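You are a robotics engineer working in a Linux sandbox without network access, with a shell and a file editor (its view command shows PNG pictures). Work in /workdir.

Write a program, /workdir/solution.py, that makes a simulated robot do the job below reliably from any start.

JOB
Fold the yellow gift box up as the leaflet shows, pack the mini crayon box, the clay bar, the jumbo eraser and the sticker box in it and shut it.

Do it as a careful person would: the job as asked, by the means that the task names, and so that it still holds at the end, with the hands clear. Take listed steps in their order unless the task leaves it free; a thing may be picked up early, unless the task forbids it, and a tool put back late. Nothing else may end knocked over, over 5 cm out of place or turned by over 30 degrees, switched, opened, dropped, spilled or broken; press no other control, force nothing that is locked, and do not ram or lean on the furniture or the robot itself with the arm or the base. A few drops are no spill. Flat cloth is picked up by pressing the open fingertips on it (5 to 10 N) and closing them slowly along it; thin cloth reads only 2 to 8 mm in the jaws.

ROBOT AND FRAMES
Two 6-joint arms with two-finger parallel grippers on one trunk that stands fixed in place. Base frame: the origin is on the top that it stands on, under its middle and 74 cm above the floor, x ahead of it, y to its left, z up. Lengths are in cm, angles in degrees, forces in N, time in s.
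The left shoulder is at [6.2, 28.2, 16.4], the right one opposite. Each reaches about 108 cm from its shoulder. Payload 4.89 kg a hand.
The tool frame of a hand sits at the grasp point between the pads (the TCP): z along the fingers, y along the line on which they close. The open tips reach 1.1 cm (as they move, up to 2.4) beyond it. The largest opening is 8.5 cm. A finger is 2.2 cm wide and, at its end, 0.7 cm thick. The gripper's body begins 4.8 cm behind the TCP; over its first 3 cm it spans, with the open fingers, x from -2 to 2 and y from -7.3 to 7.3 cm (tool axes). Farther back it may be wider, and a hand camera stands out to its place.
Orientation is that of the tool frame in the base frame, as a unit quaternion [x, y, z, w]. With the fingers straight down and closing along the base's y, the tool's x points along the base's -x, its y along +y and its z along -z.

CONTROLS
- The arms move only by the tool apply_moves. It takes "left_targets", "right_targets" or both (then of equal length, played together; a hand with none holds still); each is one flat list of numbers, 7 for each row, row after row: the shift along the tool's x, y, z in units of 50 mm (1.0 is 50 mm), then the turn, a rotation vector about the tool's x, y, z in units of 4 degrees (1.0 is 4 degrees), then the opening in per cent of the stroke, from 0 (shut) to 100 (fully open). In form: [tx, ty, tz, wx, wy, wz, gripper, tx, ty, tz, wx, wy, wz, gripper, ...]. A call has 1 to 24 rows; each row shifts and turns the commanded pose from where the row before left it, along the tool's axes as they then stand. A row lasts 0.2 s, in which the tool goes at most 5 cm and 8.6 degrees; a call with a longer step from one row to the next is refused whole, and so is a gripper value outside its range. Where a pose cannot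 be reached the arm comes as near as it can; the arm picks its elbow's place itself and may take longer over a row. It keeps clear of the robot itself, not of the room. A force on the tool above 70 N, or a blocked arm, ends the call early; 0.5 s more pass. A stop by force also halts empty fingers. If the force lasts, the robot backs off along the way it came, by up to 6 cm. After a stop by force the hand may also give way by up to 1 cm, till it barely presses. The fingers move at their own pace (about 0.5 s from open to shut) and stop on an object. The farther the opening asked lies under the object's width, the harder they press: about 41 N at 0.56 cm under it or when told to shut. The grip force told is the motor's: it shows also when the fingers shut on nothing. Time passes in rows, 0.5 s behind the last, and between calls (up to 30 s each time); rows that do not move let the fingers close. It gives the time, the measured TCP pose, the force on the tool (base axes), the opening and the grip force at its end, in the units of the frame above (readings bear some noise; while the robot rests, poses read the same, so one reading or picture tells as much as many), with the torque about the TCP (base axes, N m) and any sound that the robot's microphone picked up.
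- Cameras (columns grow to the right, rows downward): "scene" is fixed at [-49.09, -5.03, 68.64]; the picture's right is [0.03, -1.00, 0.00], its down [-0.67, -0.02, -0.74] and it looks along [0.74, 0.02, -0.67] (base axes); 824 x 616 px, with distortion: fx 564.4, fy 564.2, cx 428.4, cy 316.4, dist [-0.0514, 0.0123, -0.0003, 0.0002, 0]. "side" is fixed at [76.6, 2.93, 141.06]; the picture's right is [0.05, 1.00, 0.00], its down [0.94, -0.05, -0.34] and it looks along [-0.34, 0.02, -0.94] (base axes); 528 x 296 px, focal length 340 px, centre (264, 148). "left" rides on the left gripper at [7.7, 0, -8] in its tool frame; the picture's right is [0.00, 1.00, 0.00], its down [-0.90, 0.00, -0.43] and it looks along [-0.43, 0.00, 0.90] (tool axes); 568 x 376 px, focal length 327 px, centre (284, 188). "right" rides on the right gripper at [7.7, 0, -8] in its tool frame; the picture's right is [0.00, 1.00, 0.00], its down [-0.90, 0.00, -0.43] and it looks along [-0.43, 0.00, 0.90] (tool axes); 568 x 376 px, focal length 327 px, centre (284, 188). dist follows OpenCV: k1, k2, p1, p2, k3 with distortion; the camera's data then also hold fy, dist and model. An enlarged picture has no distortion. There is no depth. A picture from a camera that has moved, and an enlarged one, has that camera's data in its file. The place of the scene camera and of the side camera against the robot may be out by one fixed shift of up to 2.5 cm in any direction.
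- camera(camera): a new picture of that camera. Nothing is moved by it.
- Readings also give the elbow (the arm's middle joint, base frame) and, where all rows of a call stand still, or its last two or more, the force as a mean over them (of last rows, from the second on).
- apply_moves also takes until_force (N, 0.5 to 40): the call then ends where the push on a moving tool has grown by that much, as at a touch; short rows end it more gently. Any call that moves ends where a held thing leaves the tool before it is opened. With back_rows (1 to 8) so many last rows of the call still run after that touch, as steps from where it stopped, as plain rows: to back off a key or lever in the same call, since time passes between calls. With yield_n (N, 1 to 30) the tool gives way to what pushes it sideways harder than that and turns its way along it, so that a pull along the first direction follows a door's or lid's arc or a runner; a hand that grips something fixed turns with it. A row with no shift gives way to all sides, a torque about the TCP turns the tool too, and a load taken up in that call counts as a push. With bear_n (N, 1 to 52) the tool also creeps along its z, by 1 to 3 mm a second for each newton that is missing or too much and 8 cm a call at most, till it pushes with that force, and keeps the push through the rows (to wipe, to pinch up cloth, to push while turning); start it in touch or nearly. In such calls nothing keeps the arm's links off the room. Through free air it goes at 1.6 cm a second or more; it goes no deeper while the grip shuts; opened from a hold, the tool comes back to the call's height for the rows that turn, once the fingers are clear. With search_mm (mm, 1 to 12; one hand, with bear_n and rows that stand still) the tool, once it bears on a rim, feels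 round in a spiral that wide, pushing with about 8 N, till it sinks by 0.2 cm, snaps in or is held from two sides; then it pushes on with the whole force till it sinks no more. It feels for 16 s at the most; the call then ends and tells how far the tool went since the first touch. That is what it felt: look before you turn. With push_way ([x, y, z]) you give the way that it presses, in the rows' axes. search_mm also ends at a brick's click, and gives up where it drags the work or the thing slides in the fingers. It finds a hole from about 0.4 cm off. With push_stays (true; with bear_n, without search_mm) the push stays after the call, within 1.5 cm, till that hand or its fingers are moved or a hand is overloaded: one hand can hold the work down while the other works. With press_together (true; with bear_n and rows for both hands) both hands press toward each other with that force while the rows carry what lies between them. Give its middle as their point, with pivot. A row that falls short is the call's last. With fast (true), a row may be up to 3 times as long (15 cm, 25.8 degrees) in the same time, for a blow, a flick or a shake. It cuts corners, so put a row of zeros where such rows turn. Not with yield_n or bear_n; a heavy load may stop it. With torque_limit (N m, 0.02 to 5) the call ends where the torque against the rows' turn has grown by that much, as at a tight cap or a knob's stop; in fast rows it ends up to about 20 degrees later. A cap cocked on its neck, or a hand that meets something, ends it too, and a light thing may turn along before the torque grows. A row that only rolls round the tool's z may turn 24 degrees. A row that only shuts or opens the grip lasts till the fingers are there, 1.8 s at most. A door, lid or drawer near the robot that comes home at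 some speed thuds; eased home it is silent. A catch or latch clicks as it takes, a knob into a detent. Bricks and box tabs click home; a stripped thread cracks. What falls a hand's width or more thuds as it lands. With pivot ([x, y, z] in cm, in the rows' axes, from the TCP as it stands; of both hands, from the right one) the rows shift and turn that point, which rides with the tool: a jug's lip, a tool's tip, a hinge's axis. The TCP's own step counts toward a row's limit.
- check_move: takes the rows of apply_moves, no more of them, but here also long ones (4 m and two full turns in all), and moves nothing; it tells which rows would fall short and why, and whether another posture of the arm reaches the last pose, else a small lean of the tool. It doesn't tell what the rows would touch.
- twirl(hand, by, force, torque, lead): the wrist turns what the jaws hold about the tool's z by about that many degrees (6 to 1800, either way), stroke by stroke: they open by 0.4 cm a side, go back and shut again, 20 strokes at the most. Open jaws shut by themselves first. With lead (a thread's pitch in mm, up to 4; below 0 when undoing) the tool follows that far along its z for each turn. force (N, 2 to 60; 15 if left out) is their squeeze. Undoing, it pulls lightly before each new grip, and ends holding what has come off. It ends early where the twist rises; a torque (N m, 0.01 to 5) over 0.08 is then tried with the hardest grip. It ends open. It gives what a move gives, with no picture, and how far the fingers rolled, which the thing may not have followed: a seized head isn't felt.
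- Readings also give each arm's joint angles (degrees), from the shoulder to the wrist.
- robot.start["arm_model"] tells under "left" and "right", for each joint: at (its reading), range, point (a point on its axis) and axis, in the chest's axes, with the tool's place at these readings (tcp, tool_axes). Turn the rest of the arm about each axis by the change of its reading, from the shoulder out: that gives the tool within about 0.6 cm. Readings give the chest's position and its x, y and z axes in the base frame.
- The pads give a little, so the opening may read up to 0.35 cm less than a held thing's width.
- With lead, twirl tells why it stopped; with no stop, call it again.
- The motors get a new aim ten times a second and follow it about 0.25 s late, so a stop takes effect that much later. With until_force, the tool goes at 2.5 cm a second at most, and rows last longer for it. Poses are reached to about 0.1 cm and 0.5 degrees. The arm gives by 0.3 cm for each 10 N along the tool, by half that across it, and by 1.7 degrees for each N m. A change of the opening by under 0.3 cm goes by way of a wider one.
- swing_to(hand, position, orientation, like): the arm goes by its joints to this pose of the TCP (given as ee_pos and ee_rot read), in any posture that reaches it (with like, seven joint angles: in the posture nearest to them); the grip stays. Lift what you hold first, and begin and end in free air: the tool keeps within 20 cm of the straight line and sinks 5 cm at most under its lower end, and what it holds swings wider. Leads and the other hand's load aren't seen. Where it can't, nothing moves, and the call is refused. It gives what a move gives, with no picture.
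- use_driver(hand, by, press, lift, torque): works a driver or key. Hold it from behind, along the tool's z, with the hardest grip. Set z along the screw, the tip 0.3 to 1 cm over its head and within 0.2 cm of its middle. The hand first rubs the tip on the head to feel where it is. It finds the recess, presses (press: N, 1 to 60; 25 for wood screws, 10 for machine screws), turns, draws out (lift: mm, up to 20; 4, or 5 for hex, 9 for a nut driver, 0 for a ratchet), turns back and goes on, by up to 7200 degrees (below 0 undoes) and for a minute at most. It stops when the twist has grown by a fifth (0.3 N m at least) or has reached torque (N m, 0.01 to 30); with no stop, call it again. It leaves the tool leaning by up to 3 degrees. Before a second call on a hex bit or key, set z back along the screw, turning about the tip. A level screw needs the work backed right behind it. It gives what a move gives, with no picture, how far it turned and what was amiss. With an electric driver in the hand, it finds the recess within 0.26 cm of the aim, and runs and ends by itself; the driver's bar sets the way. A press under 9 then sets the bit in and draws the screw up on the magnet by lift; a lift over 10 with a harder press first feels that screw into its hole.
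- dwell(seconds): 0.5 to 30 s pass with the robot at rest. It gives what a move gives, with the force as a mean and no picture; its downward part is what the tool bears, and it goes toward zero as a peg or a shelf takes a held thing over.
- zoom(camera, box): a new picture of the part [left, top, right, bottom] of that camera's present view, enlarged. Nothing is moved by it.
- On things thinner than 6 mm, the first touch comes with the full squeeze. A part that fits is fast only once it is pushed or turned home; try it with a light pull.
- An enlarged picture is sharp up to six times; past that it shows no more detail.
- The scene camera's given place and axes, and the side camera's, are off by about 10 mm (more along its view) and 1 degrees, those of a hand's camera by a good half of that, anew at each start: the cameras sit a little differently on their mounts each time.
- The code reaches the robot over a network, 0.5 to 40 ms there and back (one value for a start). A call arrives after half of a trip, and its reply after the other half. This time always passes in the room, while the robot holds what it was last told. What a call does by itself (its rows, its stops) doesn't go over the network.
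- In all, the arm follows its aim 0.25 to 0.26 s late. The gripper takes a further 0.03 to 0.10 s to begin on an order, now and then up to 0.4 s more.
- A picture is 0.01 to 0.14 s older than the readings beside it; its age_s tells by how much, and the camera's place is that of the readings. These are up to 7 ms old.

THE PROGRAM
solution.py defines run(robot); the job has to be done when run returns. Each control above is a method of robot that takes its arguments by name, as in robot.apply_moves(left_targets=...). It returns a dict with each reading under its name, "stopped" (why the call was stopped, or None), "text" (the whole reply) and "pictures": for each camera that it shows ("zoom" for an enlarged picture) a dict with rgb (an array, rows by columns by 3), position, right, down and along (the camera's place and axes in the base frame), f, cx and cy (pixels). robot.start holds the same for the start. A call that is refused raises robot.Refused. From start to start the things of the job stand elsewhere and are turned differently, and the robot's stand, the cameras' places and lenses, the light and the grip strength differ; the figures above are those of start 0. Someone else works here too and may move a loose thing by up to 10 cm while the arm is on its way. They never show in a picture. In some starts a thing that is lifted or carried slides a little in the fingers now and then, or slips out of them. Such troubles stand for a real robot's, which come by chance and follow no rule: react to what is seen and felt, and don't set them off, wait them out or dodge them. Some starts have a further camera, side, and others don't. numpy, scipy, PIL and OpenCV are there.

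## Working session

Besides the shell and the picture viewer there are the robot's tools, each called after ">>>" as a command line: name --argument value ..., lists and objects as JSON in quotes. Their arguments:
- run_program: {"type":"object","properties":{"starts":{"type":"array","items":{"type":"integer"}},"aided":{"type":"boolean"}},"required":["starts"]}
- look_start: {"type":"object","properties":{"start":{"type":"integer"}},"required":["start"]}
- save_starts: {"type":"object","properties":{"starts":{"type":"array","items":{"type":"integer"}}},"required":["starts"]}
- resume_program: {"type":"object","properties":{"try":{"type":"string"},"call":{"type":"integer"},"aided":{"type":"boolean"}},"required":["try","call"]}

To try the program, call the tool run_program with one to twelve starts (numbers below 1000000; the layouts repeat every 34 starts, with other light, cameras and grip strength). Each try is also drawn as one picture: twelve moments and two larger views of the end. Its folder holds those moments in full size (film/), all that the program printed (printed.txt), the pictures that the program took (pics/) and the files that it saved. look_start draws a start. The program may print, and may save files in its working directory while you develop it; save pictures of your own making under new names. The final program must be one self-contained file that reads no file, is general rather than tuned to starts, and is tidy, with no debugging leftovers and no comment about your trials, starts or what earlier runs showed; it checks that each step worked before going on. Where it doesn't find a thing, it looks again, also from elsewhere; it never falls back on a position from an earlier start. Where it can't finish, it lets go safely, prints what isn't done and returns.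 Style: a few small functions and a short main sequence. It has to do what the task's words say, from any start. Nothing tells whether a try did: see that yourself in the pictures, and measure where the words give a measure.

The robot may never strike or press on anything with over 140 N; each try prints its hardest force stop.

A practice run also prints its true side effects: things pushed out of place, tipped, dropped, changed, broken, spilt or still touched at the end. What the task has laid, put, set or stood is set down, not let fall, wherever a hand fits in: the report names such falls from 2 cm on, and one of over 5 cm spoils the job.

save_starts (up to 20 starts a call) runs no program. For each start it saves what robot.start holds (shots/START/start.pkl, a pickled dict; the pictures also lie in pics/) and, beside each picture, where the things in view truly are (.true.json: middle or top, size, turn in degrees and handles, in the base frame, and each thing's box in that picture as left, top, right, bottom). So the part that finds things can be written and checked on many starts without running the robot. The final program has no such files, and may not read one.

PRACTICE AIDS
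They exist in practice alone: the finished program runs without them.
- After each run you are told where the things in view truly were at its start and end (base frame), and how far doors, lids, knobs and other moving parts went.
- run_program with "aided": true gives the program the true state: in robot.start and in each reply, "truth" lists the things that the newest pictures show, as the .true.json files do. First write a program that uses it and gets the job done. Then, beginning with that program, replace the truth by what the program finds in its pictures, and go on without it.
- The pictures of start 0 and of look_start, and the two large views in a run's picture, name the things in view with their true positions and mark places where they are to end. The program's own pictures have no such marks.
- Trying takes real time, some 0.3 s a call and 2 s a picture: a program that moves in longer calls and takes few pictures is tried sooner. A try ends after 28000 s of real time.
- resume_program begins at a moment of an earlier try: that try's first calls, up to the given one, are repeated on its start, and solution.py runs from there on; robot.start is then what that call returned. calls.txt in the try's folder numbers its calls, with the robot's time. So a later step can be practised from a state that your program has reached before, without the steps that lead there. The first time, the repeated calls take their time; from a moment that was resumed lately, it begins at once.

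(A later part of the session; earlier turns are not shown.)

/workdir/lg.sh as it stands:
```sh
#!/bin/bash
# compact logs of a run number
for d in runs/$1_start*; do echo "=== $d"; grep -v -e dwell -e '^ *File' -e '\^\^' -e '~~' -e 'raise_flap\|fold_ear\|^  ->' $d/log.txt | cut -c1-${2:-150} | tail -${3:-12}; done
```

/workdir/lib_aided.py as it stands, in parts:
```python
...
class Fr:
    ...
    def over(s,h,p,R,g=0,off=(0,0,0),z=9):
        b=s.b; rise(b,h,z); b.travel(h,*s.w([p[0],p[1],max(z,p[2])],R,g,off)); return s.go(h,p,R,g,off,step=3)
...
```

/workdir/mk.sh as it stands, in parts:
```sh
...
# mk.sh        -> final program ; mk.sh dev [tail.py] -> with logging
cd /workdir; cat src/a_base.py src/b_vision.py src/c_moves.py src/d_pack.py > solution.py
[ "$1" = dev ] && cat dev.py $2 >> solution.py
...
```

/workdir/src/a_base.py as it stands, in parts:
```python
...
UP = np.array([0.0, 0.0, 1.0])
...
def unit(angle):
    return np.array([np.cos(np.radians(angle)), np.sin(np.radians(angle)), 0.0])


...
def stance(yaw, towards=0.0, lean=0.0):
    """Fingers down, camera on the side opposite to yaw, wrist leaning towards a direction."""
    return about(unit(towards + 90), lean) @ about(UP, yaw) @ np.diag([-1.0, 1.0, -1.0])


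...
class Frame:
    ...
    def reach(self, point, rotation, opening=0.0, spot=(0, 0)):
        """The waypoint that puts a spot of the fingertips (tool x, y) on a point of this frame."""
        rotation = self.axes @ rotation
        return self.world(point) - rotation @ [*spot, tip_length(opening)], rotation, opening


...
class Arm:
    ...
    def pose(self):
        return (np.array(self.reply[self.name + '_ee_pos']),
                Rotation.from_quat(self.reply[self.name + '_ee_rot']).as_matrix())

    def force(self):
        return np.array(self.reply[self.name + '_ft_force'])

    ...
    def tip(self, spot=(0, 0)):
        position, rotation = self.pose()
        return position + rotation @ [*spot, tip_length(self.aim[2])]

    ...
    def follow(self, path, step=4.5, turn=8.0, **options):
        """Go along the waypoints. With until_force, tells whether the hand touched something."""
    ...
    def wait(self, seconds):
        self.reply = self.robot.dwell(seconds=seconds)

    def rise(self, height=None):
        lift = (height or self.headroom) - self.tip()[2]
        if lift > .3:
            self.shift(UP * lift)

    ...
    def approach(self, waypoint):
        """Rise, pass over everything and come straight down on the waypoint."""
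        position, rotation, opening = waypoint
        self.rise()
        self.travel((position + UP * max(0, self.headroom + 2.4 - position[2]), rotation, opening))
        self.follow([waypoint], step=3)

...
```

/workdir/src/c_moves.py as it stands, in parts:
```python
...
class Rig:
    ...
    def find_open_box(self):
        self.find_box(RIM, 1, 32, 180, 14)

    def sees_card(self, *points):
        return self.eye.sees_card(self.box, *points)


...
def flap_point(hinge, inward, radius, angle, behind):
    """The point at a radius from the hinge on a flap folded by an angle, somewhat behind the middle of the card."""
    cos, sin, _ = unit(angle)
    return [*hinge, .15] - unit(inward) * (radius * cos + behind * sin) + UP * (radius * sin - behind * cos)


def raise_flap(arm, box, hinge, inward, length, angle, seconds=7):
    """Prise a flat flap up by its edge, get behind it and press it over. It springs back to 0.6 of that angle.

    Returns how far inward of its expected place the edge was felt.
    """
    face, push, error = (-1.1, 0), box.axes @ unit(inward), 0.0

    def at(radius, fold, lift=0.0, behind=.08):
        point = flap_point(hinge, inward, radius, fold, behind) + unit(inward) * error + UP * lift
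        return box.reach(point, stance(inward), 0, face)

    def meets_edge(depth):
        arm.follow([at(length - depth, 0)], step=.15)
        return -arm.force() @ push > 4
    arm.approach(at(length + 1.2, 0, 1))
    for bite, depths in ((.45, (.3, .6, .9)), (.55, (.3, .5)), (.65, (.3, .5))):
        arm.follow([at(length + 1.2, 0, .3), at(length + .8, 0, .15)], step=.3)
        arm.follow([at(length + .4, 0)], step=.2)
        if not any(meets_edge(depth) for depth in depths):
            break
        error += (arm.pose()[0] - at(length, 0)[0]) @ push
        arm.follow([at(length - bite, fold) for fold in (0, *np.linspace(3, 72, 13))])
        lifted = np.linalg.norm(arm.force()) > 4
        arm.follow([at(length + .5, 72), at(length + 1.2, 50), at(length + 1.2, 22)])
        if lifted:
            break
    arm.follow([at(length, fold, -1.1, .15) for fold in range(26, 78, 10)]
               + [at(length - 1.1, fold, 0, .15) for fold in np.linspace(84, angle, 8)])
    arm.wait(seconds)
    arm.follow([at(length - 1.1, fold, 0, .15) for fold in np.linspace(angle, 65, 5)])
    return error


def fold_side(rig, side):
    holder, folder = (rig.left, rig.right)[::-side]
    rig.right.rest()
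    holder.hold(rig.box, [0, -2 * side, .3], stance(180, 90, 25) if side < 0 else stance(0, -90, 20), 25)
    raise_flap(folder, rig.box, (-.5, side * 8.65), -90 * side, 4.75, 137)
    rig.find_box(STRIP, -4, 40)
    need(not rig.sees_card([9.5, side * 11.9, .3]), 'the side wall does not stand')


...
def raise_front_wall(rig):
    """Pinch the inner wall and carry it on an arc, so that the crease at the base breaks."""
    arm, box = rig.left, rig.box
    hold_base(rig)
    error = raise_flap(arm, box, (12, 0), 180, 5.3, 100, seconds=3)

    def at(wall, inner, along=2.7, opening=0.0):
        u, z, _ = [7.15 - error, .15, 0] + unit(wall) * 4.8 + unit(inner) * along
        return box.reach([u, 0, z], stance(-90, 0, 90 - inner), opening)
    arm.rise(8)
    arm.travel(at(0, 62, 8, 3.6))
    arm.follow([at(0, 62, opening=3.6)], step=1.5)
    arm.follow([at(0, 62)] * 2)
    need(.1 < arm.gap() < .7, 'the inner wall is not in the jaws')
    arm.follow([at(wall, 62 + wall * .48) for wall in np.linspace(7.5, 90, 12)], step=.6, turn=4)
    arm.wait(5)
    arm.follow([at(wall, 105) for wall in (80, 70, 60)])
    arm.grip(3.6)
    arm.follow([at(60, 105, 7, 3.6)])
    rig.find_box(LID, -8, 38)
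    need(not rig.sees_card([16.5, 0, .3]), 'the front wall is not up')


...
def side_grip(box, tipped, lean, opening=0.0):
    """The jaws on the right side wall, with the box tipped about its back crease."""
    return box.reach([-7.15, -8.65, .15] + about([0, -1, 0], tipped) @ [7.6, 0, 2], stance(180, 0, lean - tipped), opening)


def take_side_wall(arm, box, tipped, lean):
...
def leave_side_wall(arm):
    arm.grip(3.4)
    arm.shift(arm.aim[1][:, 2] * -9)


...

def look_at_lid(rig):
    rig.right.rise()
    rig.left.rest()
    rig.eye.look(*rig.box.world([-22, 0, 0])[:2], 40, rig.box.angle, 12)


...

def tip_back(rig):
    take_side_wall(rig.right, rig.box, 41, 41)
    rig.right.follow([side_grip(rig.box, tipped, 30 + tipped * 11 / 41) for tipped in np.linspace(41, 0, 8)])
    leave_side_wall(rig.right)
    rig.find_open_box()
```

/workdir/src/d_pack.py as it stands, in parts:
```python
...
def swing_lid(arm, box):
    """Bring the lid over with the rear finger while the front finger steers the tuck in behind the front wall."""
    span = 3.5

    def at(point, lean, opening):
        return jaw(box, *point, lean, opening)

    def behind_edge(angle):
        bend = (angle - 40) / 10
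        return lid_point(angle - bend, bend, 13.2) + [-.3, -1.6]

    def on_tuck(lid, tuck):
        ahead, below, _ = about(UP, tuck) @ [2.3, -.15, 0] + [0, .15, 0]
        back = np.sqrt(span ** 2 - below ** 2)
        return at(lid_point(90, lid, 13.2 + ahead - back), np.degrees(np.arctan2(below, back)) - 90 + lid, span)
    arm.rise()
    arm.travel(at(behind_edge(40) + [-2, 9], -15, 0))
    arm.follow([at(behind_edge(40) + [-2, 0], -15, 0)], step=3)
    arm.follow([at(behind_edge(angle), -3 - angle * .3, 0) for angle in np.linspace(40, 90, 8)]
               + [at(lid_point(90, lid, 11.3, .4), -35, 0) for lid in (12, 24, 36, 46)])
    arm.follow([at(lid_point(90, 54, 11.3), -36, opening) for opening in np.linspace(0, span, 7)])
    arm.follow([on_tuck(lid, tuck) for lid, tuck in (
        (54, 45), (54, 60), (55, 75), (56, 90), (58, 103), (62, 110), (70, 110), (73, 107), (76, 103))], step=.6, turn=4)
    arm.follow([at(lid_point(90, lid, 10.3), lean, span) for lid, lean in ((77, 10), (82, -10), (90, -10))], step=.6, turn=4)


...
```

```bash
cd /workdir; ./lg.sh 053 170 90
```

```text
=== runs/053_start24
* find the tray @ 0 0s
 find 4 tray [29.4  -0.1  81.01] err [-0.21  0.68] 1.0  [ 0.   -0.    0.02  0.01 -0.04 -0.    0.01]
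 find 7 tray [29.55 -0.04 80.97] err [-0.13  0.54] 1.0  [-0.   -0.01  0.08  0.01  0.01  0.    0.  ]
* slide the tray aside @ 7 7s
 find 10 tray [29.55 -0.07 80.93] err [-0.15  0.54] 0.9  
 find 20 tray [ 34.22 -25.08  82.05] err [-0.07  0.67] 1.0  
* lay out the flat box @ 20 21s
 find 23 flat box [ 2.32 23.47 51.08] err [0.52 0.27] 1.1  [-0.   -0.09  0.05  0.14 -0.06  0.   -0.07]
drag_blank @ 24 27s
 find 34 flat box [ 6.05 21.87 51.09] err [0.6  0.16] 1.1  
drag_blank @ 35 44s
 find 45 flat box [17.8  16.92 45.49] err [0.73 0.29] 0.5  
drag_blank @ 46 66s
 find 56 flat box [27.62 10.89 35.88] err [0.72 0.45] 0.9  
turn_blank @ 57 86s
 find 66 flat box [28.84  9.03 28.44] err [0.55 0.53] 0.4  
drag_blank @ 67 100s
 find 77 flat box [29.81  6.85 27.5 ] err [0.62 0.52] 0.5  
 find 84 flat box [29.5   6.09 27.48] err [ 0.   -0.01] 0.5  [-0.45  0.25  0.24  0.15 -0.33  0.04 -0.14]
* raise the right side wall @ 84 120s
 find 105 box [29.48  6.16 27.49] err [-0.04 -0.03] 0.5 Ls=79 
 sees [-0.15]  Ls=79
* raise the left side wall @ 105 162s
 find 127 box [29.55  6.07 27.64] err [-0.06 -0.  ] 0.6 Ls=79 Rs=79 
 sees [-0.15]  Ls=79 Rs=79
* fold in the front ears @ 127 204s
 find 151 lid [29.53  6.17 27.5 ] err [-0.08  0.  ] 0.5 Ls=76 Rfe=88 Rs=77 
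 sees [-0.12 -0.15]  Ls=76 Rfe=88 Rs=77
* raise the front wall @ 151 252s
 find 192 lid [29.45  6.27 27.79] err [-0.15  0.04] 0.8 F=53 I=5 Ls=70 Rfe=88 Rs=63 T=30 
 sees [-0.11]  F=53 I=5 Ls=70 Rfe=88 Rs=63 T=30
* lock the inner wall @ 192 336s
roll_inner_wall @ 196 341s
  !! 199 t369 ['stopped in row 13 (left hand): the force on the tool passed its limit at 75 N (the readings are from after the stop); the commanded pose is now the measur
FAIL ['lock_inner_wall:650', 'roll_inner_wall:634', 'follow:140', 'need:25'] Trouble('the left hand was stopped (stopped in row 13 (left hand): the force on the tool pass
## fail [29.6, 6.3, 0.2] 27.0 0 F=95 I=22 Lfe=118 Ls=78 Rfe=118 Rs=78 T=51
 find 210 lid [28.84  6.18 29.15] err [-0.06  0.01] 0.1 F=55 I=9 Ls=78 Rfe=88 Rs=78 T=31 
* lock the inner wall @ 210 375s
roll_inner_wall @ 214 383s
  !! 234 t417 ['heard: click, click']
 find 243 lid [28.95  6.06 30.13] err [-0.07 -0.01] 0.1 F=89 I=96 Ls=89 Rfe=90 Rs=89 T=83 
 sees [-0.15]  F=89 I=96 Ls=89 Rfe=90 Rs=89 T=83
* fold in the back ears @ 243 437s
 find 267 lid [29.13  5.97 30.2 ] err [-0.04 -0.12] 0.2 F=89 I=96 Lbe=91 Lfe=90 Ls=89 Rbe=90 Rfe=90 Rs=89 T=83 
 sees [-0.15 -0.15]  F=89 I=96 Lbe=91 Lfe=90 Ls=89 Rbe=90 Rfe=90 Rs=89 T=83
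* crease the back wall @ 267 488s
take_side_wall @ 267 488s
 find 286 lid [ 42.21  -1.51 -24.54] err [-0.02  0.13] 0.5 F=89 I=96 Lfe=90 Ls=90 Rbe=89 Rfe=90 Rs=89 T=83 
 sees [0.13]  F=89 I=96 Lfe=90 Ls=90 Rbe=89 Rfe=90 Rs=89 T=83
* fold the right flap of the lid @ 286 549s
 sees [-0.15]  F=89 I=96 Lfe=90 Lw=92 Ls=90 Rbe=89 Rfe=90 Rs=89 T=83
* fold the left flap of the lid @ 307 603s
 sees [-0.15]  F=89 I=96 Lfe=90 Lw=92 Ls=90 Rbe=89 Rfe=90 Rw=94 Rs=89 T=83
* fold the tuck @ 328 666s
 sees [-0.16]  B=36 Lbe=90 Lw=92 Ls=90 Tk=60 Rbe=89 Rw=94 Rs=89 T=83
* tip the box back @ 349 729s
take_side_wall @ 349 729s
FAIL ['tip_back:744', 'take_side_wall:686', 'need:25'] Trouble('the side wall is not in the jaws')
## fail [42.8, -1.9, 0.2] -25.0 0 B=36 F=89 I=96 Lbe=90 Lfe=90 Lw=92 Ls=90 Rbe=89 T=83
 find 360 lid [ 48.06  -2.42 -24.25] err [5.01 1.68] 0.7 B=36 Lbe=90 Lw=92 Ls=90 Tk=60 Rbe=89 Rw=94 Rs=89 T=83 
* tip the box back @ 360 747s
take_side_wall @ 360 747s
FAIL ['tip_back:744', 'take_side_wall:686', 'need:25'] Trouble('the side wall is not in the jaws')
## fail [42.8, -1.9, 0.2] -25.0 0 B=36 F=89 I=96 Lbe=90 Lfe=90 Lw=92 Ls=90 Rbe=89 Rfe=90 Rs=89 T=83
* tip the box back @ 376 772s
take_side_wall @ 376 772s
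FAIL ['tip_back:744', 'take_side_wall:686', 'need:25'] Trouble('the side wall is not in the jaws')
## fail [42.8, -1.9, 0.2] -25.0 0 B=36 F=89 I=96 Lbe=90 Lfe=90 Lw=92 Ls=90 Rbe=89 Rs=89 T=83
* tip the box back @ 392 792s
take_side_wall @ 392 792s
FAIL ['tip_back:744', 'take_side_wall:686', 'need:25'] Trouble('the side wall is not in the jaws')
## fail [42.8, -1.9, 0.2] -25.0 0 B=36 F=89 I=96 Lbe=90 Lfe=90 Lw=92 Ls=90 Rbe=89 Rs=89 T=83
```

```bash
cd /workdir; awk '/raise the front wall/,/fold in the back/' runs/053_start24/moves.txt | cut -c1-110 | head -95; awk '/crease the back/,/fold the right/' runs/053_start24/moves.txt | cut -c1-110; grep dwell runs/053_start24/log.txt
```

```text
* raise the front wall
152 t280 r 5 tip [-4.24 -0.11  9.41] F [ 0.4 -0.4 -0.4] gap 0.01 
153 t281 r 3 tip [-4.13  0.14  1.24] F [ 0.9 -0.2 -0.6] gap 0.01 
154 t283 r 7 tip [-4.04  0.13  0.51] F [ 0.6  0.5 -0.2] gap 0.01 stopped in row 5 (right hand): the force on t
155 t284 r 4 tip [-4.04  0.14  0.33] F [-4.3 -3.2 25.8] gap 0.01 
156 t287 l 13 tip [19.56  0.02  8.94] F [1.5 0.2 0.7] gap 0.0 
157 t288 l 3 tip [19.54  0.08  1.1 ] F [-0.5 -0.1 -0.1] gap 0.0 
158 t290 l 5 tip [19.3  -0.03  0.15] F [-0.8 -0.   0. ] gap 0.0 
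159 t291 l 3 tip [18.81 -0.03  0.06] F [ 0.3 -0.8 -0.4] gap 0.0 
160 t292 l 5 tip [18.45  0.03  0.18] F [9.8 0.1 0.8] gap 0.0 
161 t296 l 14 tip [14.66  0.06  4.71] F [ 0.3 -0.  -0.7] gap 0.0 
162 t297 l 3 tip [19.16  0.03  2.45] F [ 0.1 -0.2 -0.2] gap 0.0 
163 t300 l 10 tip [19.29 -0.01  0.27] F [-0.5 -0.1  0.4] gap 0.0 
164 t301 l 3 tip [18.8  -0.03  0.09] F [-0.3  0.6  0.5] gap 0.0 
165 t302 l 5 tip [18.14  0.04  0.14] F [3.  0.1 0.3] gap 0.0 
166 t303 l 2 tip [18.09  0.03  0.19] F [ 8.3 -1.4  1.2] gap 0.0 
167 t306 l 14 tip [14.4  -0.    4.65] F [ 2.8 -0.   0.2] gap 0.0 
168 t308 l 3 tip [18.88  0.07  2.53] F [ 0.4 -0.5  0.3] gap 0.0 
169 t310 l 10 tip [18.87 -0.07  0.2 ] F [ 0.5 -0.5 -0.5] gap 0.0 
170 t311 l 3 tip [18.44  0.06  0.1 ] F [ 0.3 -0.1  0.6] gap 0.0 
171 t313 l 5 tip [17.85 -0.03  0.11] F [3.9 0.7 1.6] gap 0.0 
172 t314 l 2 tip [17.74  0.01  0.14] F [ 4.6 -1.1  1.5] gap 0.0 
173 t317 l 14 tip [13.99 -0.03  4.55] F [3.7 1.  1.2] gap 0.0 
174 t318 l 3 tip [18.58  0.03  2.39] F [-0.5  0.1  0.2] gap 0.0 
175 t322 l 14 tip [11.93 -0.1   4.46] F [5.3 0.  2. ] gap 0.0 
177 t327 l 5 tip [14.2  -0.11  3.9 ] F [ 0.8  0.4 -0.8] gap 0.0 
178 t328 l 1 tip [14.14 -0.03  8.11] F [-0.8 -0.3 -0.1] gap 0.0 
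179 t331 l 13 tip [15.1  -0.06  7.19] F [-0.3  0.6  0.2] gap 3.6 
180 t332 l 4 tip [12.5  -0.11  2.6 ] F [ 0.3 -0.6  0.3] gap 3.6 
181 t333 l 2 tip [12.78 -0.04  2.56] F [ 5.3 -2.1  0.5] gap 0.34 
182 t339 l 24 tip [6.06 0.13 7.24] F [ 7.6  0.  -7.9] gap 0.34 
184 t345 l 3 tip [8.2  0.08 6.85] F [-0.6  2.1 -5.1] gap 0.32 
185 t346 l 2 tip [8.25 0.09 6.96] F [ 0.9  0.2 -0.6] gap 3.6 
186 t347 l 1 tip [ 7.12 -0.04 11.17] F [-0.2 -0.1 -0.4] gap 3.6 
187 t348 r 2 tip [-3.93  0.19  8.02] F [ 0.7 -0.7 -0.6] gap 0.01 
188 t350 l 6 tip [21.86 15.41 17.59] F [-0.   0.1 -0.1] gap 0.0 
189 t351 r 1 tip [-3.92  0.13  9.  ] F [-0.5 -0.5 -0.4] gap 0.01 
190 t352 r 5 tip [-8.07  3.57 25.68] F [ 0.4  0.4 -0.3] gap 0.01 
* lock the inner wall
193 t355 r 5 tip [-4.17  0.08  9.28] F [1.  0.4 0.2] gap 0.01 
194 t356 r 3 tip [-4.07 -0.06  1.27] F [-0.5 -0.4 -0.1] gap 0.01 
195 t358 r 7 tip [-4.09 -0.04  0.51] F [-0.3 -0.4  0.6] gap 0.01 stopped in row 5 (right hand): the force on t
196 t359 r 4 tip [-4.05 -0.05  0.34] F [-3.1 -4.  25. ] gap 0.01 
197 t360 l 5 tip [14.57  3.63  9.52] F [ 0.7  0.1 -0.1] gap 5.0 
198 t366 l 24 tip [7.18 3.32 5.67] F [ 1.2 -0.1  0.6] gap 4.97 
199 t369 l 17 tip [6.23 3.2  4.99] F [ 2.6 -1.   1.9] gap 5.41 stopped in row 13 (left hand): the force on the
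203 t372 l 2 tip [6.44 3.19 5.57] F [ 1.6 -0.3  1.8] gap 7.4 
204 t372 l 1 tip [6.3  3.26 8.65] F [ 0.3 -0.4  0.4] gap 7.4 
205 t373 r 2 tip [-4.09 -0.04  9.  ] F [1.3 0.  0.1] gap 0.01 
206 t374 l 1 tip [6.28 3.23 8.91] F [ 0.1  0.5 -0.5] gap 7.4 
207 t376 l 5 tip [22.18 15.11 17.67] F [-0.2  0.5  0.7] gap 0.0 
208 t377 r 5 tip [-7.96  3.66 25.51] F [-0.  -0.7 -0.5] gap 0.01 
* lock the inner wall
211 t380 r 5 tip [-4.2   0.13  9.43] F [ 0.3 -0.4  0.6] gap 0.01 
212 t381 r 3 tip [-4.08 -0.11  1.31] F [ 0.  -0.6  1. ] gap 0.01 
213 t383 r 7 tip [-4.1  -0.11  0.5 ] F [0.4 0.5 1.6] gap 0.01 stopped in row 5 (right hand): the force on the 
214 t384 r 4 tip [-4.11 -0.1   0.33] F [-3.9 -2.2 24.6] gap 0.01 
215 t386 l 5 tip [14.57  3.56  9.5 ] F [ 0.5 -0.1  0.5] gap 4.99 
216 t391 l 24 tip [7.2  3.5  5.74] F [0.7 0.7 0.4] gap 4.99 
217 t396 l 17 tip [6.62 3.36 1.86] F [-14.1  -0.2  10.8] gap 5.51 
218 t397 l 6 tip [6.47 3.41 1.31] F [9.5 3.4 7.7] gap 4.23 
219 t399 l 3 tip [7.1  3.47 1.26] F [18.9  2.9  7.7] gap 1.72 
220 t400 l 2 tip [6.97 3.45 1.31] F [4.6 3.4 2.8] gap 1.29 
221 t401 l 2 tip [6.82 3.48 1.41] F [3.  1.9 1.2] gap 1.01 
222 t402 l 2 tip [6.82 3.46 1.38] F [ 1.2 -0.5 -1.3] gap 0.92 
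223 t403 r 2 tip [-3.97 -0.08  7.94] F [-0.4 -0.1 -0.2] gap 0.01 
224 t405 r 6 tip [ 6.69 -5.1   9.37] F [0.  0.2 0.4] gap 0.01 
225 t406 r 1 tip [ 6.58 -5.07  6.64] F [-0.4  0.1 -0.7] gap 0.01 
226 t407 r 7 tip [ 6.62 -5.09  5.93] F [-0.4  0.   0.7] gap 0.01 stopped in row 5 (right hand): the force on t
227 t408 r 4 tip [ 6.68 -5.11  5.91] F [-4.  -1.  14.1] gap 0.01 
228 t410 l 2 tip [6.82 3.47 1.36] F [ 0.8 -0.4  1.1] gap 1.32 
229 t411 r 4 tip [ 6.75 -5.11  5.86] F [-0.6 -0.2 14.3] gap 0.01 
230 t412 l 2 tip [6.85 3.47 1.38] F [1.  0.6 1. ] gap 0.91 
231 t413 l 2 tip [6.81 3.44 1.37] F [ 0.2 -0.7 -0.8] gap 1.36 
232 t414 r 4 tip [ 6.76 -5.13  5.79] F [-2.6  0.2 22.6] gap 0.01 
233 t416 l 2 tip [6.82 3.45 1.39] F [ 3.5 -0.8  0.1] gap 0.91 
234 t417 l 2 tip [6.83 3.45 1.37] F [ 0.5 -0.5  0.2] gap 1.21 
235 t418 r 4 tip [ 6.87 -5.11  5.66] F [-2.8  0.7 30.3] gap 0.01 
236 t420 l 2 tip [6.86 3.45 1.45] F [ 0.7 -0.  -1.1] gap 2.65 
237 t420 r 1 tip [ 6.71 -5.09  7.8 ] F [ 0.3 -0.5 -0.1] gap 0.01 
238 t421 l 2 tip [6.76 3.45 8.92] F [0.5 0.2 0.3] gap 2.65 
239 t423 l 5 tip [23.09 14.37 17.71] F [-0.2 -0.8  0.7] gap 0.0 
240 t424 r 1 tip [ 6.66 -5.1   9.11] F [-0.1 -0.2 -0.5] gap 0.01 
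241 t426 r 7 tip [-7.94  3.72 25.64] F [-0.2  0.1 -0.2] gap 0.01 
* fold in the back ears
* crease the back wall
268 t480 r 13 tip [ 4.87 -8.56  9.91] F [-0.3  0.5 -0.3] gap 3.39 
269 t482 r 5 tip [ 0.42 -8.69  2.12] F [-0.6 -0.6  0.1] gap 3.39 
270 t483 r 2 tip [ 0.43 -8.66  2.16] F [ 0.1 -0.4  0. ] gap 0.27 
271 t486 r 15 tip [ 0.51 -8.66  2.15] F [ 0.2 -0.8  0.2] gap 0.27 
272 t490 l 16 tip [-20.88   2.06   9.27] F [-1.   1.  -0.6] gap 0.0 
273 t491 l 3 tip [-20.65   2.23   1.46] F [0.4 0.3 0. ] gap 0.0 
274 t493 l 7 tip [-20.6    2.24   0.67] F [0.1 0.4 0.2] gap 0.0 stopped in row 5 (left hand): the force on the
275 t494 l 4 tip [-20.55   2.24   0.5 ] F [-6.2 -1.1 27.3] gap 0.0 
276 t498 r 18 tip [-8.99 -8.63  7.93] F [ 6.1 -2.   1.7] gap 0.27 
278 t507 r 8 tip [-3.88 -8.67  7.28] F [-2.1  0.1 -0.5] gap 0.27 
279 t508 r 2 tip [-3.83 -8.65  7.38] F [ 0.5  0.  -0.2] gap 3.4 
280 t510 r 3 tip [-6.88 -8.74 15.86] F [ 0.3  0.5 -0.6] gap 3.4 
281 t510 r 1 tip [-6.9  -8.71 16.96] F [0.8 0.7 0. ] gap 3.4 
282 t512 l 4 tip [-20.54   2.22  16.14] F [0.5 0.1 0.3] gap 0.0 
283 t515 l 16 tip [-13.2   28.52  17.69] F [-0.2 -0.6  0.2] gap 0.0 
284 t518 r 13 tip [-15.98   3.72  27.62] F [ 0.4 -0.3  0.2] gap 0.0 
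* fold the right flap of the lid
  dwell 98 [-3.1, 4.0, 23.2] [2.3, -2.7, 2.4]
  dwell 119 [-1.5, 3.8, 2.0] [-1.2, -5.2, 23.2]
  dwell 136 [-0.3, -0.7, 0.3] [-0.8, -3.1, 24.8]
  dwell 143 [-0.3, 0.7, -0.3] [-1.0, -2.5, 24.6]
  dwell 176 [3.8, 2.2, 1.6] [-2.3, -3.0, 25.1]
  dwell 183 [3.9, 1.9, -7.0] [-3.8, 0.1, 26.5]
  dwell 253 [-2.0, 1.3, 22.9] [-0.6, -0.1, 0.1]
  dwell 260 [-1.5, 0.5, 25.1] [0.6, -0.9, -0.6]
  dwell 277 [-6.9, 2.6, 25.3] [4.5, -4.4, 1.3]
  dwell 300 [-2.6, 3.0, 26.5] [0.3, -0.1, 3.6]
  dwell 320 [0.8, 1.0, 3.1] [-5.5, -3.8, 28.7]
  dwell 341 [-2.0, 1.5, 1.2] [-2.5, -2.9, 30.0]
```

View /workdir/runs/053_start24/film.png

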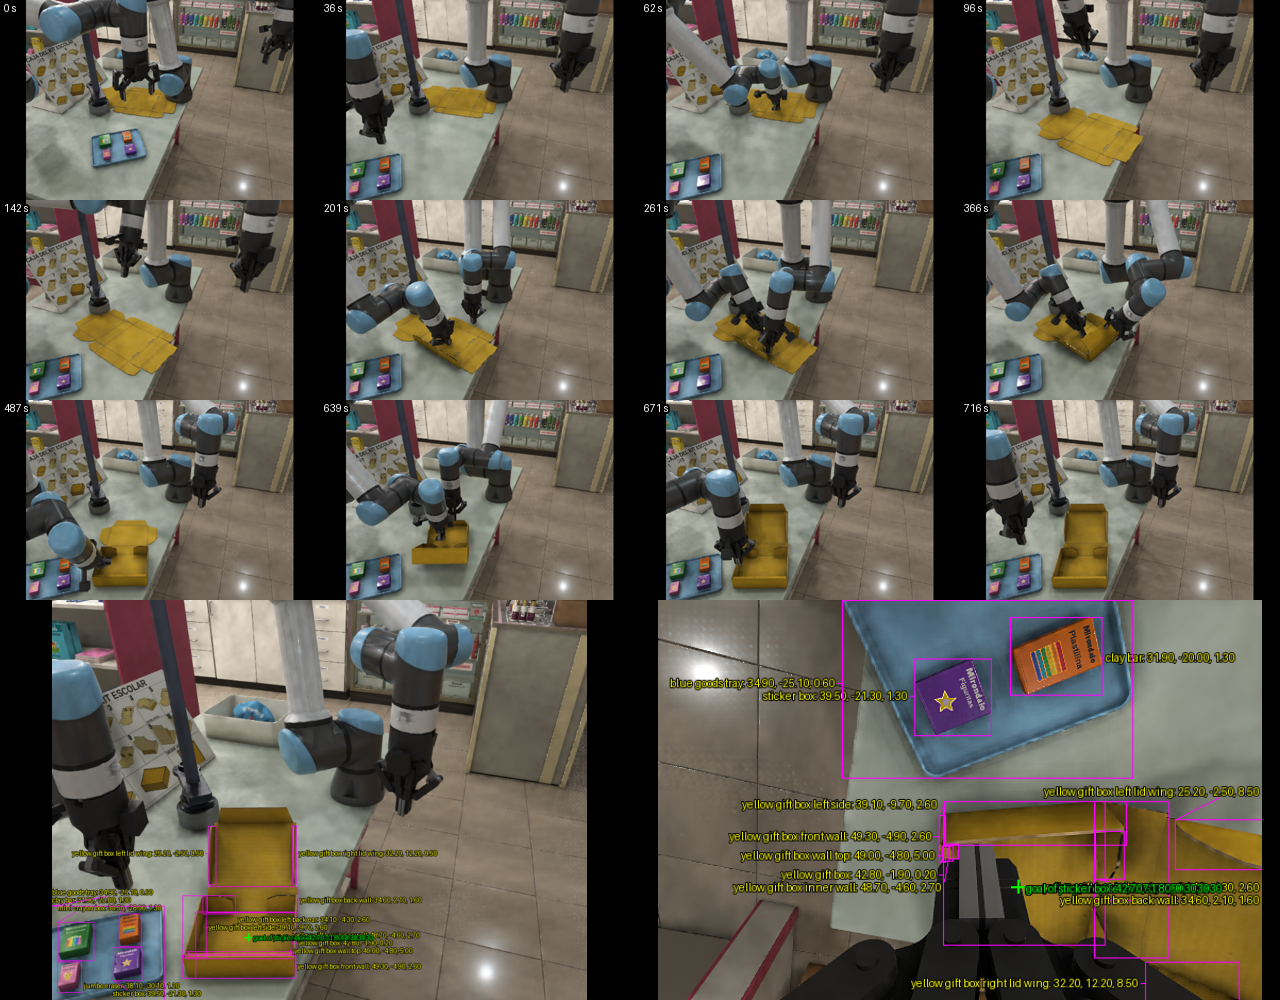

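```bash
cd /workdir && awk '/^\*/{print} $4==14 || $4==2&&$0~/gap 0.0/ && $8+0<0.3 {print}' runs/053_start24/moves.txt | grep -e '^\*' -e ' 14 tip' | cut -c1-90 | head -50; awk '/fold the tuck/,/tip the box/' runs/053_start24/moves.txt | cut -c1-80
```

```text
* find the tray
* slide the tray aside
* lay out the flat box
* raise the right side wall
95 t167 r 14 tip [ -0.44 -11.33   4.6 ] F [-2.6 -7.4  9.3] gap 0.01 
97 t171 r 14 tip [-0.45 -7.32  2.78] F [ 0.7 -3.   1.5] gap 0.01 
* raise the left side wall
116 t207 l 14 tip [-0.5  11.26  4.6 ] F [-3.5  9.3 11.8] gap 0.0 
118 t212 l 14 tip [-0.45  7.24  2.83] F [-1.2  2.7  1.7] gap 0.0 
125 t229 r 14 tip [-3.95  3.68 27.67] F [-0.4 -0.3  0.6] gap 0.01 
* fold in the front ears
* raise the front wall
161 t296 l 14 tip [14.66  0.06  4.71] F [ 0.3 -0.  -0.7] gap 0.0 
167 t306 l 14 tip [14.4  -0.    4.65] F [ 2.8 -0.   0.2] gap 0.0 
173 t317 l 14 tip [13.99 -0.03  4.55] F [3.7 1.  1.2] gap 0.0 
175 t322 l 14 tip [11.93 -0.1   4.46] F [5.3 0.  2. ] gap 0.0 
* lock the inner wall
* lock the inner wall
* fold in the back ears
* crease the back wall
* fold the right flap of the lid
297 t541 r 14 tip [-20.03 -10.5    3.82] F [-0.8 -8.2  9.5] gap 0.0 
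299 t546 r 14 tip [-19.99  -6.62   1.48] F [-0.4 -1.   3.6] gap 0.0 
* fold the left flap of the lid
317 t584 l 14 tip [-20.06  10.85   3.81] F [-5.7  9.5 13.3] gap 0.0 
319 t589 l 14 tip [-19.92   6.92   1.35] F [0.4 2.  2.8] gap 0.0 
* fold the tuck
338 t627 l 14 tip [-27.55   2.06   3.79] F [-8.6  1.7 14.4] gap 0.0 
340 t632 l 14 tip [-25.58   1.9    2.86] F [-3.7  1.2  1.2] gap 0.0 
* tip the box back
* tip the box back
* tip the box back
* tip the box back
* fold the tuck
329 t611 r 13 tip [-17.27  -1.97  17.24] F [ 0.3 -0.1  1.3] gap 0.0 
330 t613 r 6 tip [-17.37  -2.12   1.23] F [0.1 0.7 0.6] gap 0.0 
331 t615 r 7 tip [-17.27  -2.15   0.43] F [-0.3 -0.3  1.4] gap 0.0 stopped in ro
332 t616 r 4 tip [-17.28  -2.11   0.31] F [-2.  -7.1 28.8] gap 0.0 
333 t618 l 8 tip [-31.55   2.02  17.06] F [-0.1  0.3  0.3] gap 0.0 
334 t620 l 6 tip [-31.49   1.97   1.07] F [-0.8  0.5 -0.4] gap 0.0 
335 t621 l 5 tip [-30.84   1.98   0.15] F [0.3 1.1 0.6] gap 0.0 
336 t622 l 2 tip [-30.69   1.98   0.07] F [ 0.7 -0.1  0.3] gap 0.0 
337 t624 l 6 tip [-30.21   2.01   0.06] F [-8.9  0.1  3.1] gap 0.0 
338 t627 l 14 tip [-27.55   2.06   3.79] F [-8.6  1.7 14.4] gap 0.0 
339 t629 l 3 tip [-31.     2.17   2.01] F [-0.1 -0.   0.4] gap 0.0 
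340 t632 l 14 tip [-25.58   1.9    2.86] F [-3.7  1.2  1.2] gap 0.0 
342 t641 l 5 tip [-27.62   1.89   2.57] F [0.5 0.2 0. ] gap 0.0 
343 t642 r 4 tip [-17.33  -2.23  15.94] F [ 0.8 -0.3 -0.8] gap 0.0 
344 t644 l 4 tip [-27.51   1.93  17.03] F [ 0.1  0.2 -1.3] gap 0.0 
345 t646 l 7 tip [-13.27  28.51  17.63] F [-0.1  0.2  0.2] gap 0.0 
346 t647 r 1 tip [-17.38  -2.19  17.01] F [0.6 0.2 0.8] gap 0.0 
347 t650 r 13 tip [-16.73   0.12  28.19] F [ 0.4 -0.6  0.4] gap 0.0 
* tip the box back
```

```bash
cd /workdir && python - <<'E'
p='src/c_moves.py'; s=open(p).read()
old=s[s.index("def raise_flap("):s.index("def fold_side(")]
new='''def raise_flap(arm, box, hinge, inward, length, angle, seconds=7):
    """Prise a flat flap up by its edge, get behind it and press it over. It springs back to 0.6 of that angle."""
    push, error = box.axes @ unit(inward), 0.0

    def at(radius, fold, lift=0.0, behind=.08):
        point = flap_point(hinge, inward, radius, fold, behind) + unit(inward) * error + UP * lift
        return box.reach(point, stance(inward), 0, (-1.1, 0))

    def come_beside_edge():
        arm.follow([at(length + 1.2, 0, .3), at(length + .8, 0, .15)], step=.3)
        arm.follow([at(length + .4, 0)], step=.2)

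    def meets_edge(depth):
        arm.follow([at(length - depth, 0)], step=.15)
        return -arm.force() @ push > 4

    def prise(bite):
        arm.follow([at(length - bite, fold) for fold in (0, *np.linspace(3, 72, 13))], step=.6)
        held = np.linalg.norm(arm.force()) > 4
        arm.follow([at(length + .5, 72), at(length + 1.2, 50), at(length + 1.2, 22)])
        return held
    arm.approach(at(length + 1.2, 0, 1))
    come_beside_edge()
    if meets_edge(.3) or meets_edge(.6):
        error = np.clip((arm.pose()[0] - at(length, 0)[0]) @ push, -.3, .3)
    if not prise(.5):
        come_beside_edge()
        prise(.7)
    arm.follow([at(length, fold, -1.1, .15) for fold in range(26, 78, 10)]
               + [at(length - 1.1, fold, 0, .15) for fold in np.linspace(84, angle, 8)])
    arm.wait(seconds)
    arm.follow([at(length - 1.1, fold, 0, .15) for fold in np.linspace(angle, angle * .4, 5)])
    arm.rise()


'''
s=s.replace(old,new)
s=s.replace("    error = raise_flap(arm, box, (12, 0)","    raise_flap(arm, box, (12, 0)").replace("[7.15 - error, .15, 0]","[7.15, .15, 0]").replace("    arm.rise(8)\n","")
s=s.replace('''def look_at_lid(rig):
    rig.right.rise()
''','''def look_at_lid(rig):
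    rig.last_look = None
    rig.right.rise()
''')
s=s.replace('''def tip_back(rig):
    take_side_wall(rig.right, rig.box, 41, 41)
    rig.right.follow([side_grip(rig.box, tipped, 30 + tipped * 11 / 41) for tipped in np.linspace(41, 0, 8)])
    leave_side_wall(rig.right)
    rig.find_open_box()
''','''def tip_back(rig):
    """Set the box down on its base, unless it has sunk back by itself and its lid stands up."""
    look_at_lid(rig)
    if not rig.sees_card([-18, 10.8, .3]):
        take_side_wall(rig.right, rig.box, 39, 39)
        rig.right.follow([side_grip(rig.box, tipped, 30 + tipped * 9 / 39) for tipped in np.linspace(39, 0, 8)])
        leave_side_wall(rig.right)
    rig.find_open_box()
''')
open(p,'w').write(s)
p='src/d_pack.py'; s=open(p).read()
s=s.replace("bend = (angle - 40) / 10","bend = (angle - 32) / 11.6").replace("behind_edge(40)","behind_edge(32)").replace("np.linspace(40, 90, 8)","np.linspace(32, 90, 9)")
open(p,'w').write(s)
p='src/a_base.py'; s=open(p).read()
s=s.replace('''    def rise(self, height=None):
        lift = (height or self.headroom) - self.tip()[2]''','''    def rise(self):
        lift = self.headroom - self.tip()[2]''')
open(p,'w').write(s)
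E
./mk.sh dev
```

```text
(no output)
```

>>> run_program --starts '[10]' --aided true

```text
start 10: the program ran to its end; ended at 1022 s after 557 calls; force stops 1, the hardest at 73 N; side effects: none; picture: runs/054_start10/film.png
truly, at the start (base frame, cm): yellow gift box middle [7.6, 17.4, 0.2], turned 174.0 degrees; mini crayon box middle [33.1, -0.1, 1.3], turned 116.0 degrees; yellow gift box inside top [7.6, 17.2, 0.3], turned 174.0 degrees; clay bar middle [29.1, 8.0, 1.3], turned 116.0 degrees; jumbo eraser middle [40.0, 3.3, 1.2], turned 116.0 degrees; sticker box middle [36.0, 11.4, 1.3], turned 116.0 degrees; blue goods tray middle [34.4, 5.6, 0.6], turned 116.0 degrees; yellow gift box left back ear middle [17.6, 6.7, 0.2], turned to 0.0 degrees (shut 90.0, open 0.0); yellow gift box left side middle [18.6, 16.2, 0.2], turned to 0.0 degrees (shut 90.0, open 0.0); yellow gift box left lid wing middle [15.6, -2.5, 0.2], turned to 0.0 degrees (shut 90.0, open 0.0); yellow gift box left front ear middle [19.6, 25.9, 0.2], turned to -0.0 degrees (shut 90.0, open 0.0)
truly, at the end (base frame, cm): yellow gift box middle [11.1, 16.8, 0.2], turned 60.0 degrees; mini crayon box middle [9.8, 20.3, 1.2], turned -121.0 degrees; yellow gift box inside top [11.0, 16.8, 0.3], turned 60.0 degrees; clay bar middle [6.3, 15.6, 1.2], turned -121.0 degrees; jumbo eraser middle [15.3, 18.0, 1.1], turned -121.0 degrees; sticker box middle [12.2, 13.0, 1.2], turned -121.0 degrees; yellow gift box right front ear middle [19.9, 18.3, 2.6], turned to 89.6 degrees (shut 90.0, open 0.0); blue goods tray middle [34.5, 5.3, 0.6], turned 115.0 degrees; yellow gift box right side middle [15.5, 24.3, 2.6], turned to 89.3 degrees (shut 90.0, open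 0.0); yellow gift box right lid wing middle [14.9, 24.1, 3.1], turned to 89.7 degrees (shut 90.0, open 0.0); yellow gift box wall top middle [17.0, 13.3, 5.0], turned to 90.6 degrees (shut 90.0, open 0.0); yellow gift box front wall middle [17.3, 13.1, 2.6], turned to 89.4 degrees (shut 90.0, open 0.0); yellow gift box inner wall middle [16.7, 13.5, 2.6], turned to 88.5 degrees (shut 90.0, open 0.0); yellow gift box lid flap middle [16.3, 13.7, 2.9], turned to 86.5 degrees (shut 90.0, open 0.0); yellow gift box lid middle [10.5, 17.1, 4.9], turned to 93.1 degrees (shut 90.0, open 0.0); yellow gift box right back ear middle [8.2, 25.4, 2.6], turned to 89.4 degrees (shut 90.0, open 0.0)
truly, parts that move: yellow gift box left back ear turns from 90 (shut) to 0 (open) degrees: 0 at the start, -0.3 to 153.8 on the way, 89.4 at the end; yellow gift box left side turns from 90 (shut) to 0 (open) degrees: 0 at the start, 0 to 134.3 on the way, 90.1 at the end; yellow gift box left lid wing turns from 90 (shut) to 0 (open) degrees: 0 at the start, 0 to 151.6 on the way, 88.6 at the end; yellow gift box left front ear turns from 90 (shut) to 0 (open) degrees: -0 at the start, -0.5 to 155 on the way, 89.6 at the end; yellow gift box back wall turns from 90 (shut) to 0 (open) degrees: -0 at the start, -1.6 to 87.4 on the way, 87.4 at the end; yellow gift box lid turns from 90 (shut) to 0 (open) degrees: 0 at the start, -0.2 to 93.1 on the way, 93.1 at the end; yellow gift box front wall turns from 90 (shut) to 0 (open) degrees: -0 at the start, -5.4 to 91.3 on the way, 89.4 at the end; yellow gift box wall top turns from 90 (shut) to 0 (open) degrees: -0 at the start, -3 to 97.2 on the way, 90.6 at the end
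Trouble: the flat box does not come to the folding place.
Trouble: the left hand was stopped (stopped in row 15 (left hand): the force on the tool passed its limit at 73 N (the readings are from after the stop); the commanded pose is now the measured one).
The box is folded, packed and shut.
```

```bash
cd /workdir; ./lg.sh 054 130 110 | grep -v take_side
```

```text
=== runs/054_start10
* find the tray @ 0 0s
 find 4 tray [ 34.61   5.01 115.65] err [-0.62  0.07] -0.4  [ 0.    0.02 -0.18 -0.07  0.07  0.01 -0.09]
 find 7 tray [ 34.49   5.03 115.59] err [-0.55  0.16] -0.4  [ 0.    0.01 -0.11 -0.13  0.11  0.01 -0.08]
* slide the tray aside @ 7 7s
 find 10 tray [ 34.5    5.03 115.72] err [-0.56  0.15] -0.3  
 find 20 tray [ 33.32 -24.74 114.46] err [-0.5   0.21] -0.5  
* lay out the flat box @ 20 22s
 find 23 flat box [ 7.26 17.8  83.37] err [0.36 0.38] -0.6  [ 0.    0.13 -0.08 -0.14  0.24  0.    0.02]
drag_blank @ 24 29s
 find 34 flat box [19.16 18.13 72.26] err [0.34 0.36] -0.7  
drag_blank @ 35 49s
 find 45 flat box [26.93 15.51 60.32] err [0.18 0.3 ] -0.7  
turn_blank @ 46 69s
 find 55 flat box [27.02 15.51 59.89] err [0.27 0.36] -1.1  
turn_blank @ 56 85s
 find 65 flat box [27.87 15.03 57.07] err [0.21 0.29] -0.9 I=-2 
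turn_blank @ 66 103s
 find 75 flat box [29.46 13.73 50.74] err [0.1 0.4] -0.3 I=-2 T=-2 
turn_blank @ 76 119s
 find 85 flat box [29.45 13.77 50.75] err [0.13 0.43] -0.3 I=-2 T=-2 
turn_blank @ 86 136s
 find 95 flat box [29.64 13.72 50.26] err [0.22 0.39] -0.7 I=-2 T=-2 
turn_blank @ 96 151s
 find 105 flat box [30.18 13.38 48.7 ] err [0.14 0.42] -0.3 I=-2 T=-2 
drag_blank @ 106 166s
 find 116 flat box [26.86 10.95 47.06] err [0.17 0.48] -0.9  
turn_blank @ 117 183s
 find 126 flat box [28.6   8.56 38.03] err [0.12 0.48] -1.0  
FAIL ['place_blank:522'] Trouble('the flat box does not come to the folding place')
## fail [28.8, 8.1, 0.2] 39.0 0 
* lay out the flat box @ 129 200s
 find 132 flat box [28.45  8.27 37.99] err [-0.18  0.35] -1.0  [-0.01  0.25 -0.06 -0.04  0.21  0.02  0.06]
turn_blank @ 133 205s
 find 142 flat box [28.9   8.27 36.96] err [0.06 0.42] -1.0  
turn_blank @ 143 219s
 find 152 flat box [29.14  8.07 36.21] err [0.09 0.39] -0.8  
turn_blank @ 153 234s
 find 162 flat box [29.56  7.66 34.28] err [0.   0.43] -0.7  
turn_blank @ 163 249s
 find 172 flat box [30.47  6.22 29.32] err [-0.05  0.39] -0.7  
turn_blank @ 173 263s
 find 182 flat box [30.67  5.59 26.82] err [-0.07  0.36] -0.2  
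 find 189 flat box [30.93  5.2  26.8 ] err [-0.02 -0.11] -0.2  [ 0.31  0.5   0.19 -0.26 -0.14  0.06 -0.16]
* raise the right side wall @ 189 282s
 find 210 box [30.9   5.33 27.05] err [-0.03 -0.07] -1.0 Ls=79 
 sees [-0.15]  Ls=79
* raise the left side wall @ 210 326s
 find 232 box [31.09  5.13 27.41] err [-0.04 -0.06] -0.6 Ls=79 Rs=79 
 sees [-0.14]  Ls=79 Rs=79
* fold in the front ears @ 232 365s
 find 256 lid [31.1   5.02 27.24] err [-0.08 -0.16] -0.8 Ls=74 Rfe=88 Rs=76 
 sees [-0.11 -0.14]  Ls=74 Rfe=88 Rs=76
* raise the front wall @ 256 414s
 find 285 lid [31.01  5.13 27.37] err [-0.07 -0.16] -0.6 F=50 I=2 Ls=74 Rfe=88 Rs=76 T=40 
 sees [-0.1]  F=50 I=2 Ls=74 Rfe=88 Rs=76 T=40
* lock the inner wall @ 285 481s
roll_inner_wall @ 289 487s
  !! 292 t550 ['stopped in row 15 (left hand): the force on the tool passed its limit at 73 N (the readings are from after the sto
FAIL ['lock_inner_wall:651', 'roll_inner_wall:635', 'follow:140', 'need:25'] Trouble('the left hand was stopped (stopped in row 15
## fail [31.2, 5.3, 0.2] 28.0 0 F=91 I=30 Lfe=111 Ls=85 Rfe=109 Rs=85 T=62
 find 302 lid [31.15  5.07 27.2 ] err [-0.01 -0.14] -0.8 F=52 I=19 Ls=79 Rfe=88 Rs=79 T=41 
* lock the inner wall @ 302 512s
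roll_inner_wall @ 306 518s
  !! 320 t588 ['heard: click, click']
 find 329 lid [31.48  5.12 26.86] err [-0.1  -0.15] -1.1 F=89 I=88 Ls=89 Rfe=90 Rs=89 T=91 
 sees [-0.14]  F=89 I=88 Ls=89 Rfe=90 Rs=89 T=91
* fold in the back ears @ 329 570s
 find 353 lid [31.56  5.13 26.88] err [-0.11 -0.14] -1.1 F=89 I=88 Lbe=90 Lfe=90 Ls=89 Rbe=92 Rfe=90 Rs=89 T=91 
 sees [-0.15 -0.14]  F=89 I=88 Lbe=90 Lfe=90 Ls=89 Rbe=92 Rfe=90 Rs=89 T=91
* crease the back wall @ 353 631s
 find 372 lid [ 42.03  -1.86 -26.03] err [-0.01 -0.4 ] -1.0 F=89 I=88 Lfe=90 Ls=90 Rbe=90 Rfe=90 Rs=89 T=91 
 sees [0.11]  F=89 I=88 Lfe=90 Ls=90 Rbe=90 Rfe=90 Rs=89 T=91
* fold the right flap of the lid @ 372 681s
 sees [-0.14]  F=89 I=88 Lfe=90 Lw=90 Ls=90 Rbe=90 Rfe=90 Rs=89 T=91
* fold the left flap of the lid @ 393 730s
 sees [-0.14]  F=89 I=88 Lfe=90 Lw=90 Ls=90 Rbe=90 Rfe=90 Rw=91 Rs=89 T=91
* fold the tuck @ 414 775s
 sees [-0.14]  F=89 I=88 Lfe=90 Lw=90 Ls=90 Rbe=90 Rfe=90 Rw=91 Rs=89 T=91
* tip the box back @ 439 834s
 sees [-0.14]  F=89 I=88 Lfe=90 Lw=90 Ls=90 Rbe=90 Rfe=90 Rw=91 Rs=89 T=91
 find 454 open box [ 42.22  -1.55 -26.43] err [-0.01  0.05] -0.4 B=39 Lbe=88 Lw=90 Ls=90 Tk=60 Rbe=90 Rw=91 Rs=89 T=91 
* pack the mini crayon box @ 454 852s
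 spot 457 mini crayon box [ 31.73 -29.85  24.23] err [-0.17  0.02] -0.8
 find 469 open box [ 42.22  -1.53 -26.43] err [-0.01  0.07] -0.4 B=39 Lbe=88 Lw=90 Ls=90 Tk=60 Rbe=90 Rw=91 Rs=89 T=91 
 spot 469 mini crayon box [ 40.57   2.01 153.43] err [ 0.08 -0.08] 0.4
* pack the clay bar @ 469 874s
 spot 472 clay bar [ 27.9  -21.64  25.2 ] err [-0.07  0.1 ] 0.2
 find 484 open box [ 42.24  -1.55 -26.41] err [0.01 0.07] -0.4 B=39 Lbe=88 Lw=90 Ls=90 Tk=60 Rbe=90 Rw=91 Rs=89 T=91 
 spot 484 clay bar [ 37.4   -3.01 152.53] err [ 0.13 -0.03] -0.5
* pack the jumbo eraser @ 484 895s
 spot 487 jumbo eraser [ 38.83 -26.59  24.44] err [ 0.03 -0.  ] -0.6
 find 499 open box [ 42.23  -1.54 -26.43] err [0.   0.07] -0.4 B=39 Lbe=88 Lw=90 Ls=90 Tk=60 Rbe=90 Rw=91 Rs=89 T=91 
 spot 499 jumbo eraser [ 46.39  -0.05 152.65] err [-0.06 -0.09] -1.3
* pack the sticker box @ 499 916s
 spot 502 sticker box [ 35.03 -18.39  26.57] err [0.17 0.04] 1.6
 find 514 open box [ 42.23  -1.54 -26.43] err [-0.    0.07] -0.4 B=39 Lbe=88 Lw=90 Ls=90 Tk=60 Rbe=90 Rw=91 Rs=89 T=91 
 spot 514 sticker box [ 43.63  -5.33 152.65] err [0.04 0.06] -0.3
* shut the lid @ 514 938s
swing_lid @ 518 942s
 find 532 shut box [ 42.18  -1.55 -26.5 ] err [-0.04  0.04] -0.5 B=87 Lbe=89 Lw=89 Ls=90 Lid=93 Tk=86 Rbe=89 Rw=90 Rs=89 T=91 
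 sees [-0.03]  B=87 F=89 I=88 Lbe=89 Lfe=90 Lw=89 Ls=90 Lid=93 Tk=86 T=91
* push the box aside @ 535 987s
 sees [-0.15 -0.14 -0.14 -0.16] HIDDEN F=89 I=88 Lfe=90 Lw=89 Lid=93 Tk=86 Rfe=90 Rw=90 Rs=89 T=91
* slide the tray back @ 543 1000s
 find 546 tray [ 33.34 -24.17 114.29] err [ 0.01 -0.05] -0.7 F=89 I=88 Lid=93 Tk=86 Rbe=89 Rfe=90 Rw=90 Rs=89 T=91 
 find 556 tray [ 34.51   5.33 114.37] err [ 0.03 -0.02] -0.6 F=89 I=88 Lfe=90 Lid=93 Tk=86 Rfe=90 Rw=90 Rs=89 T=91 
```

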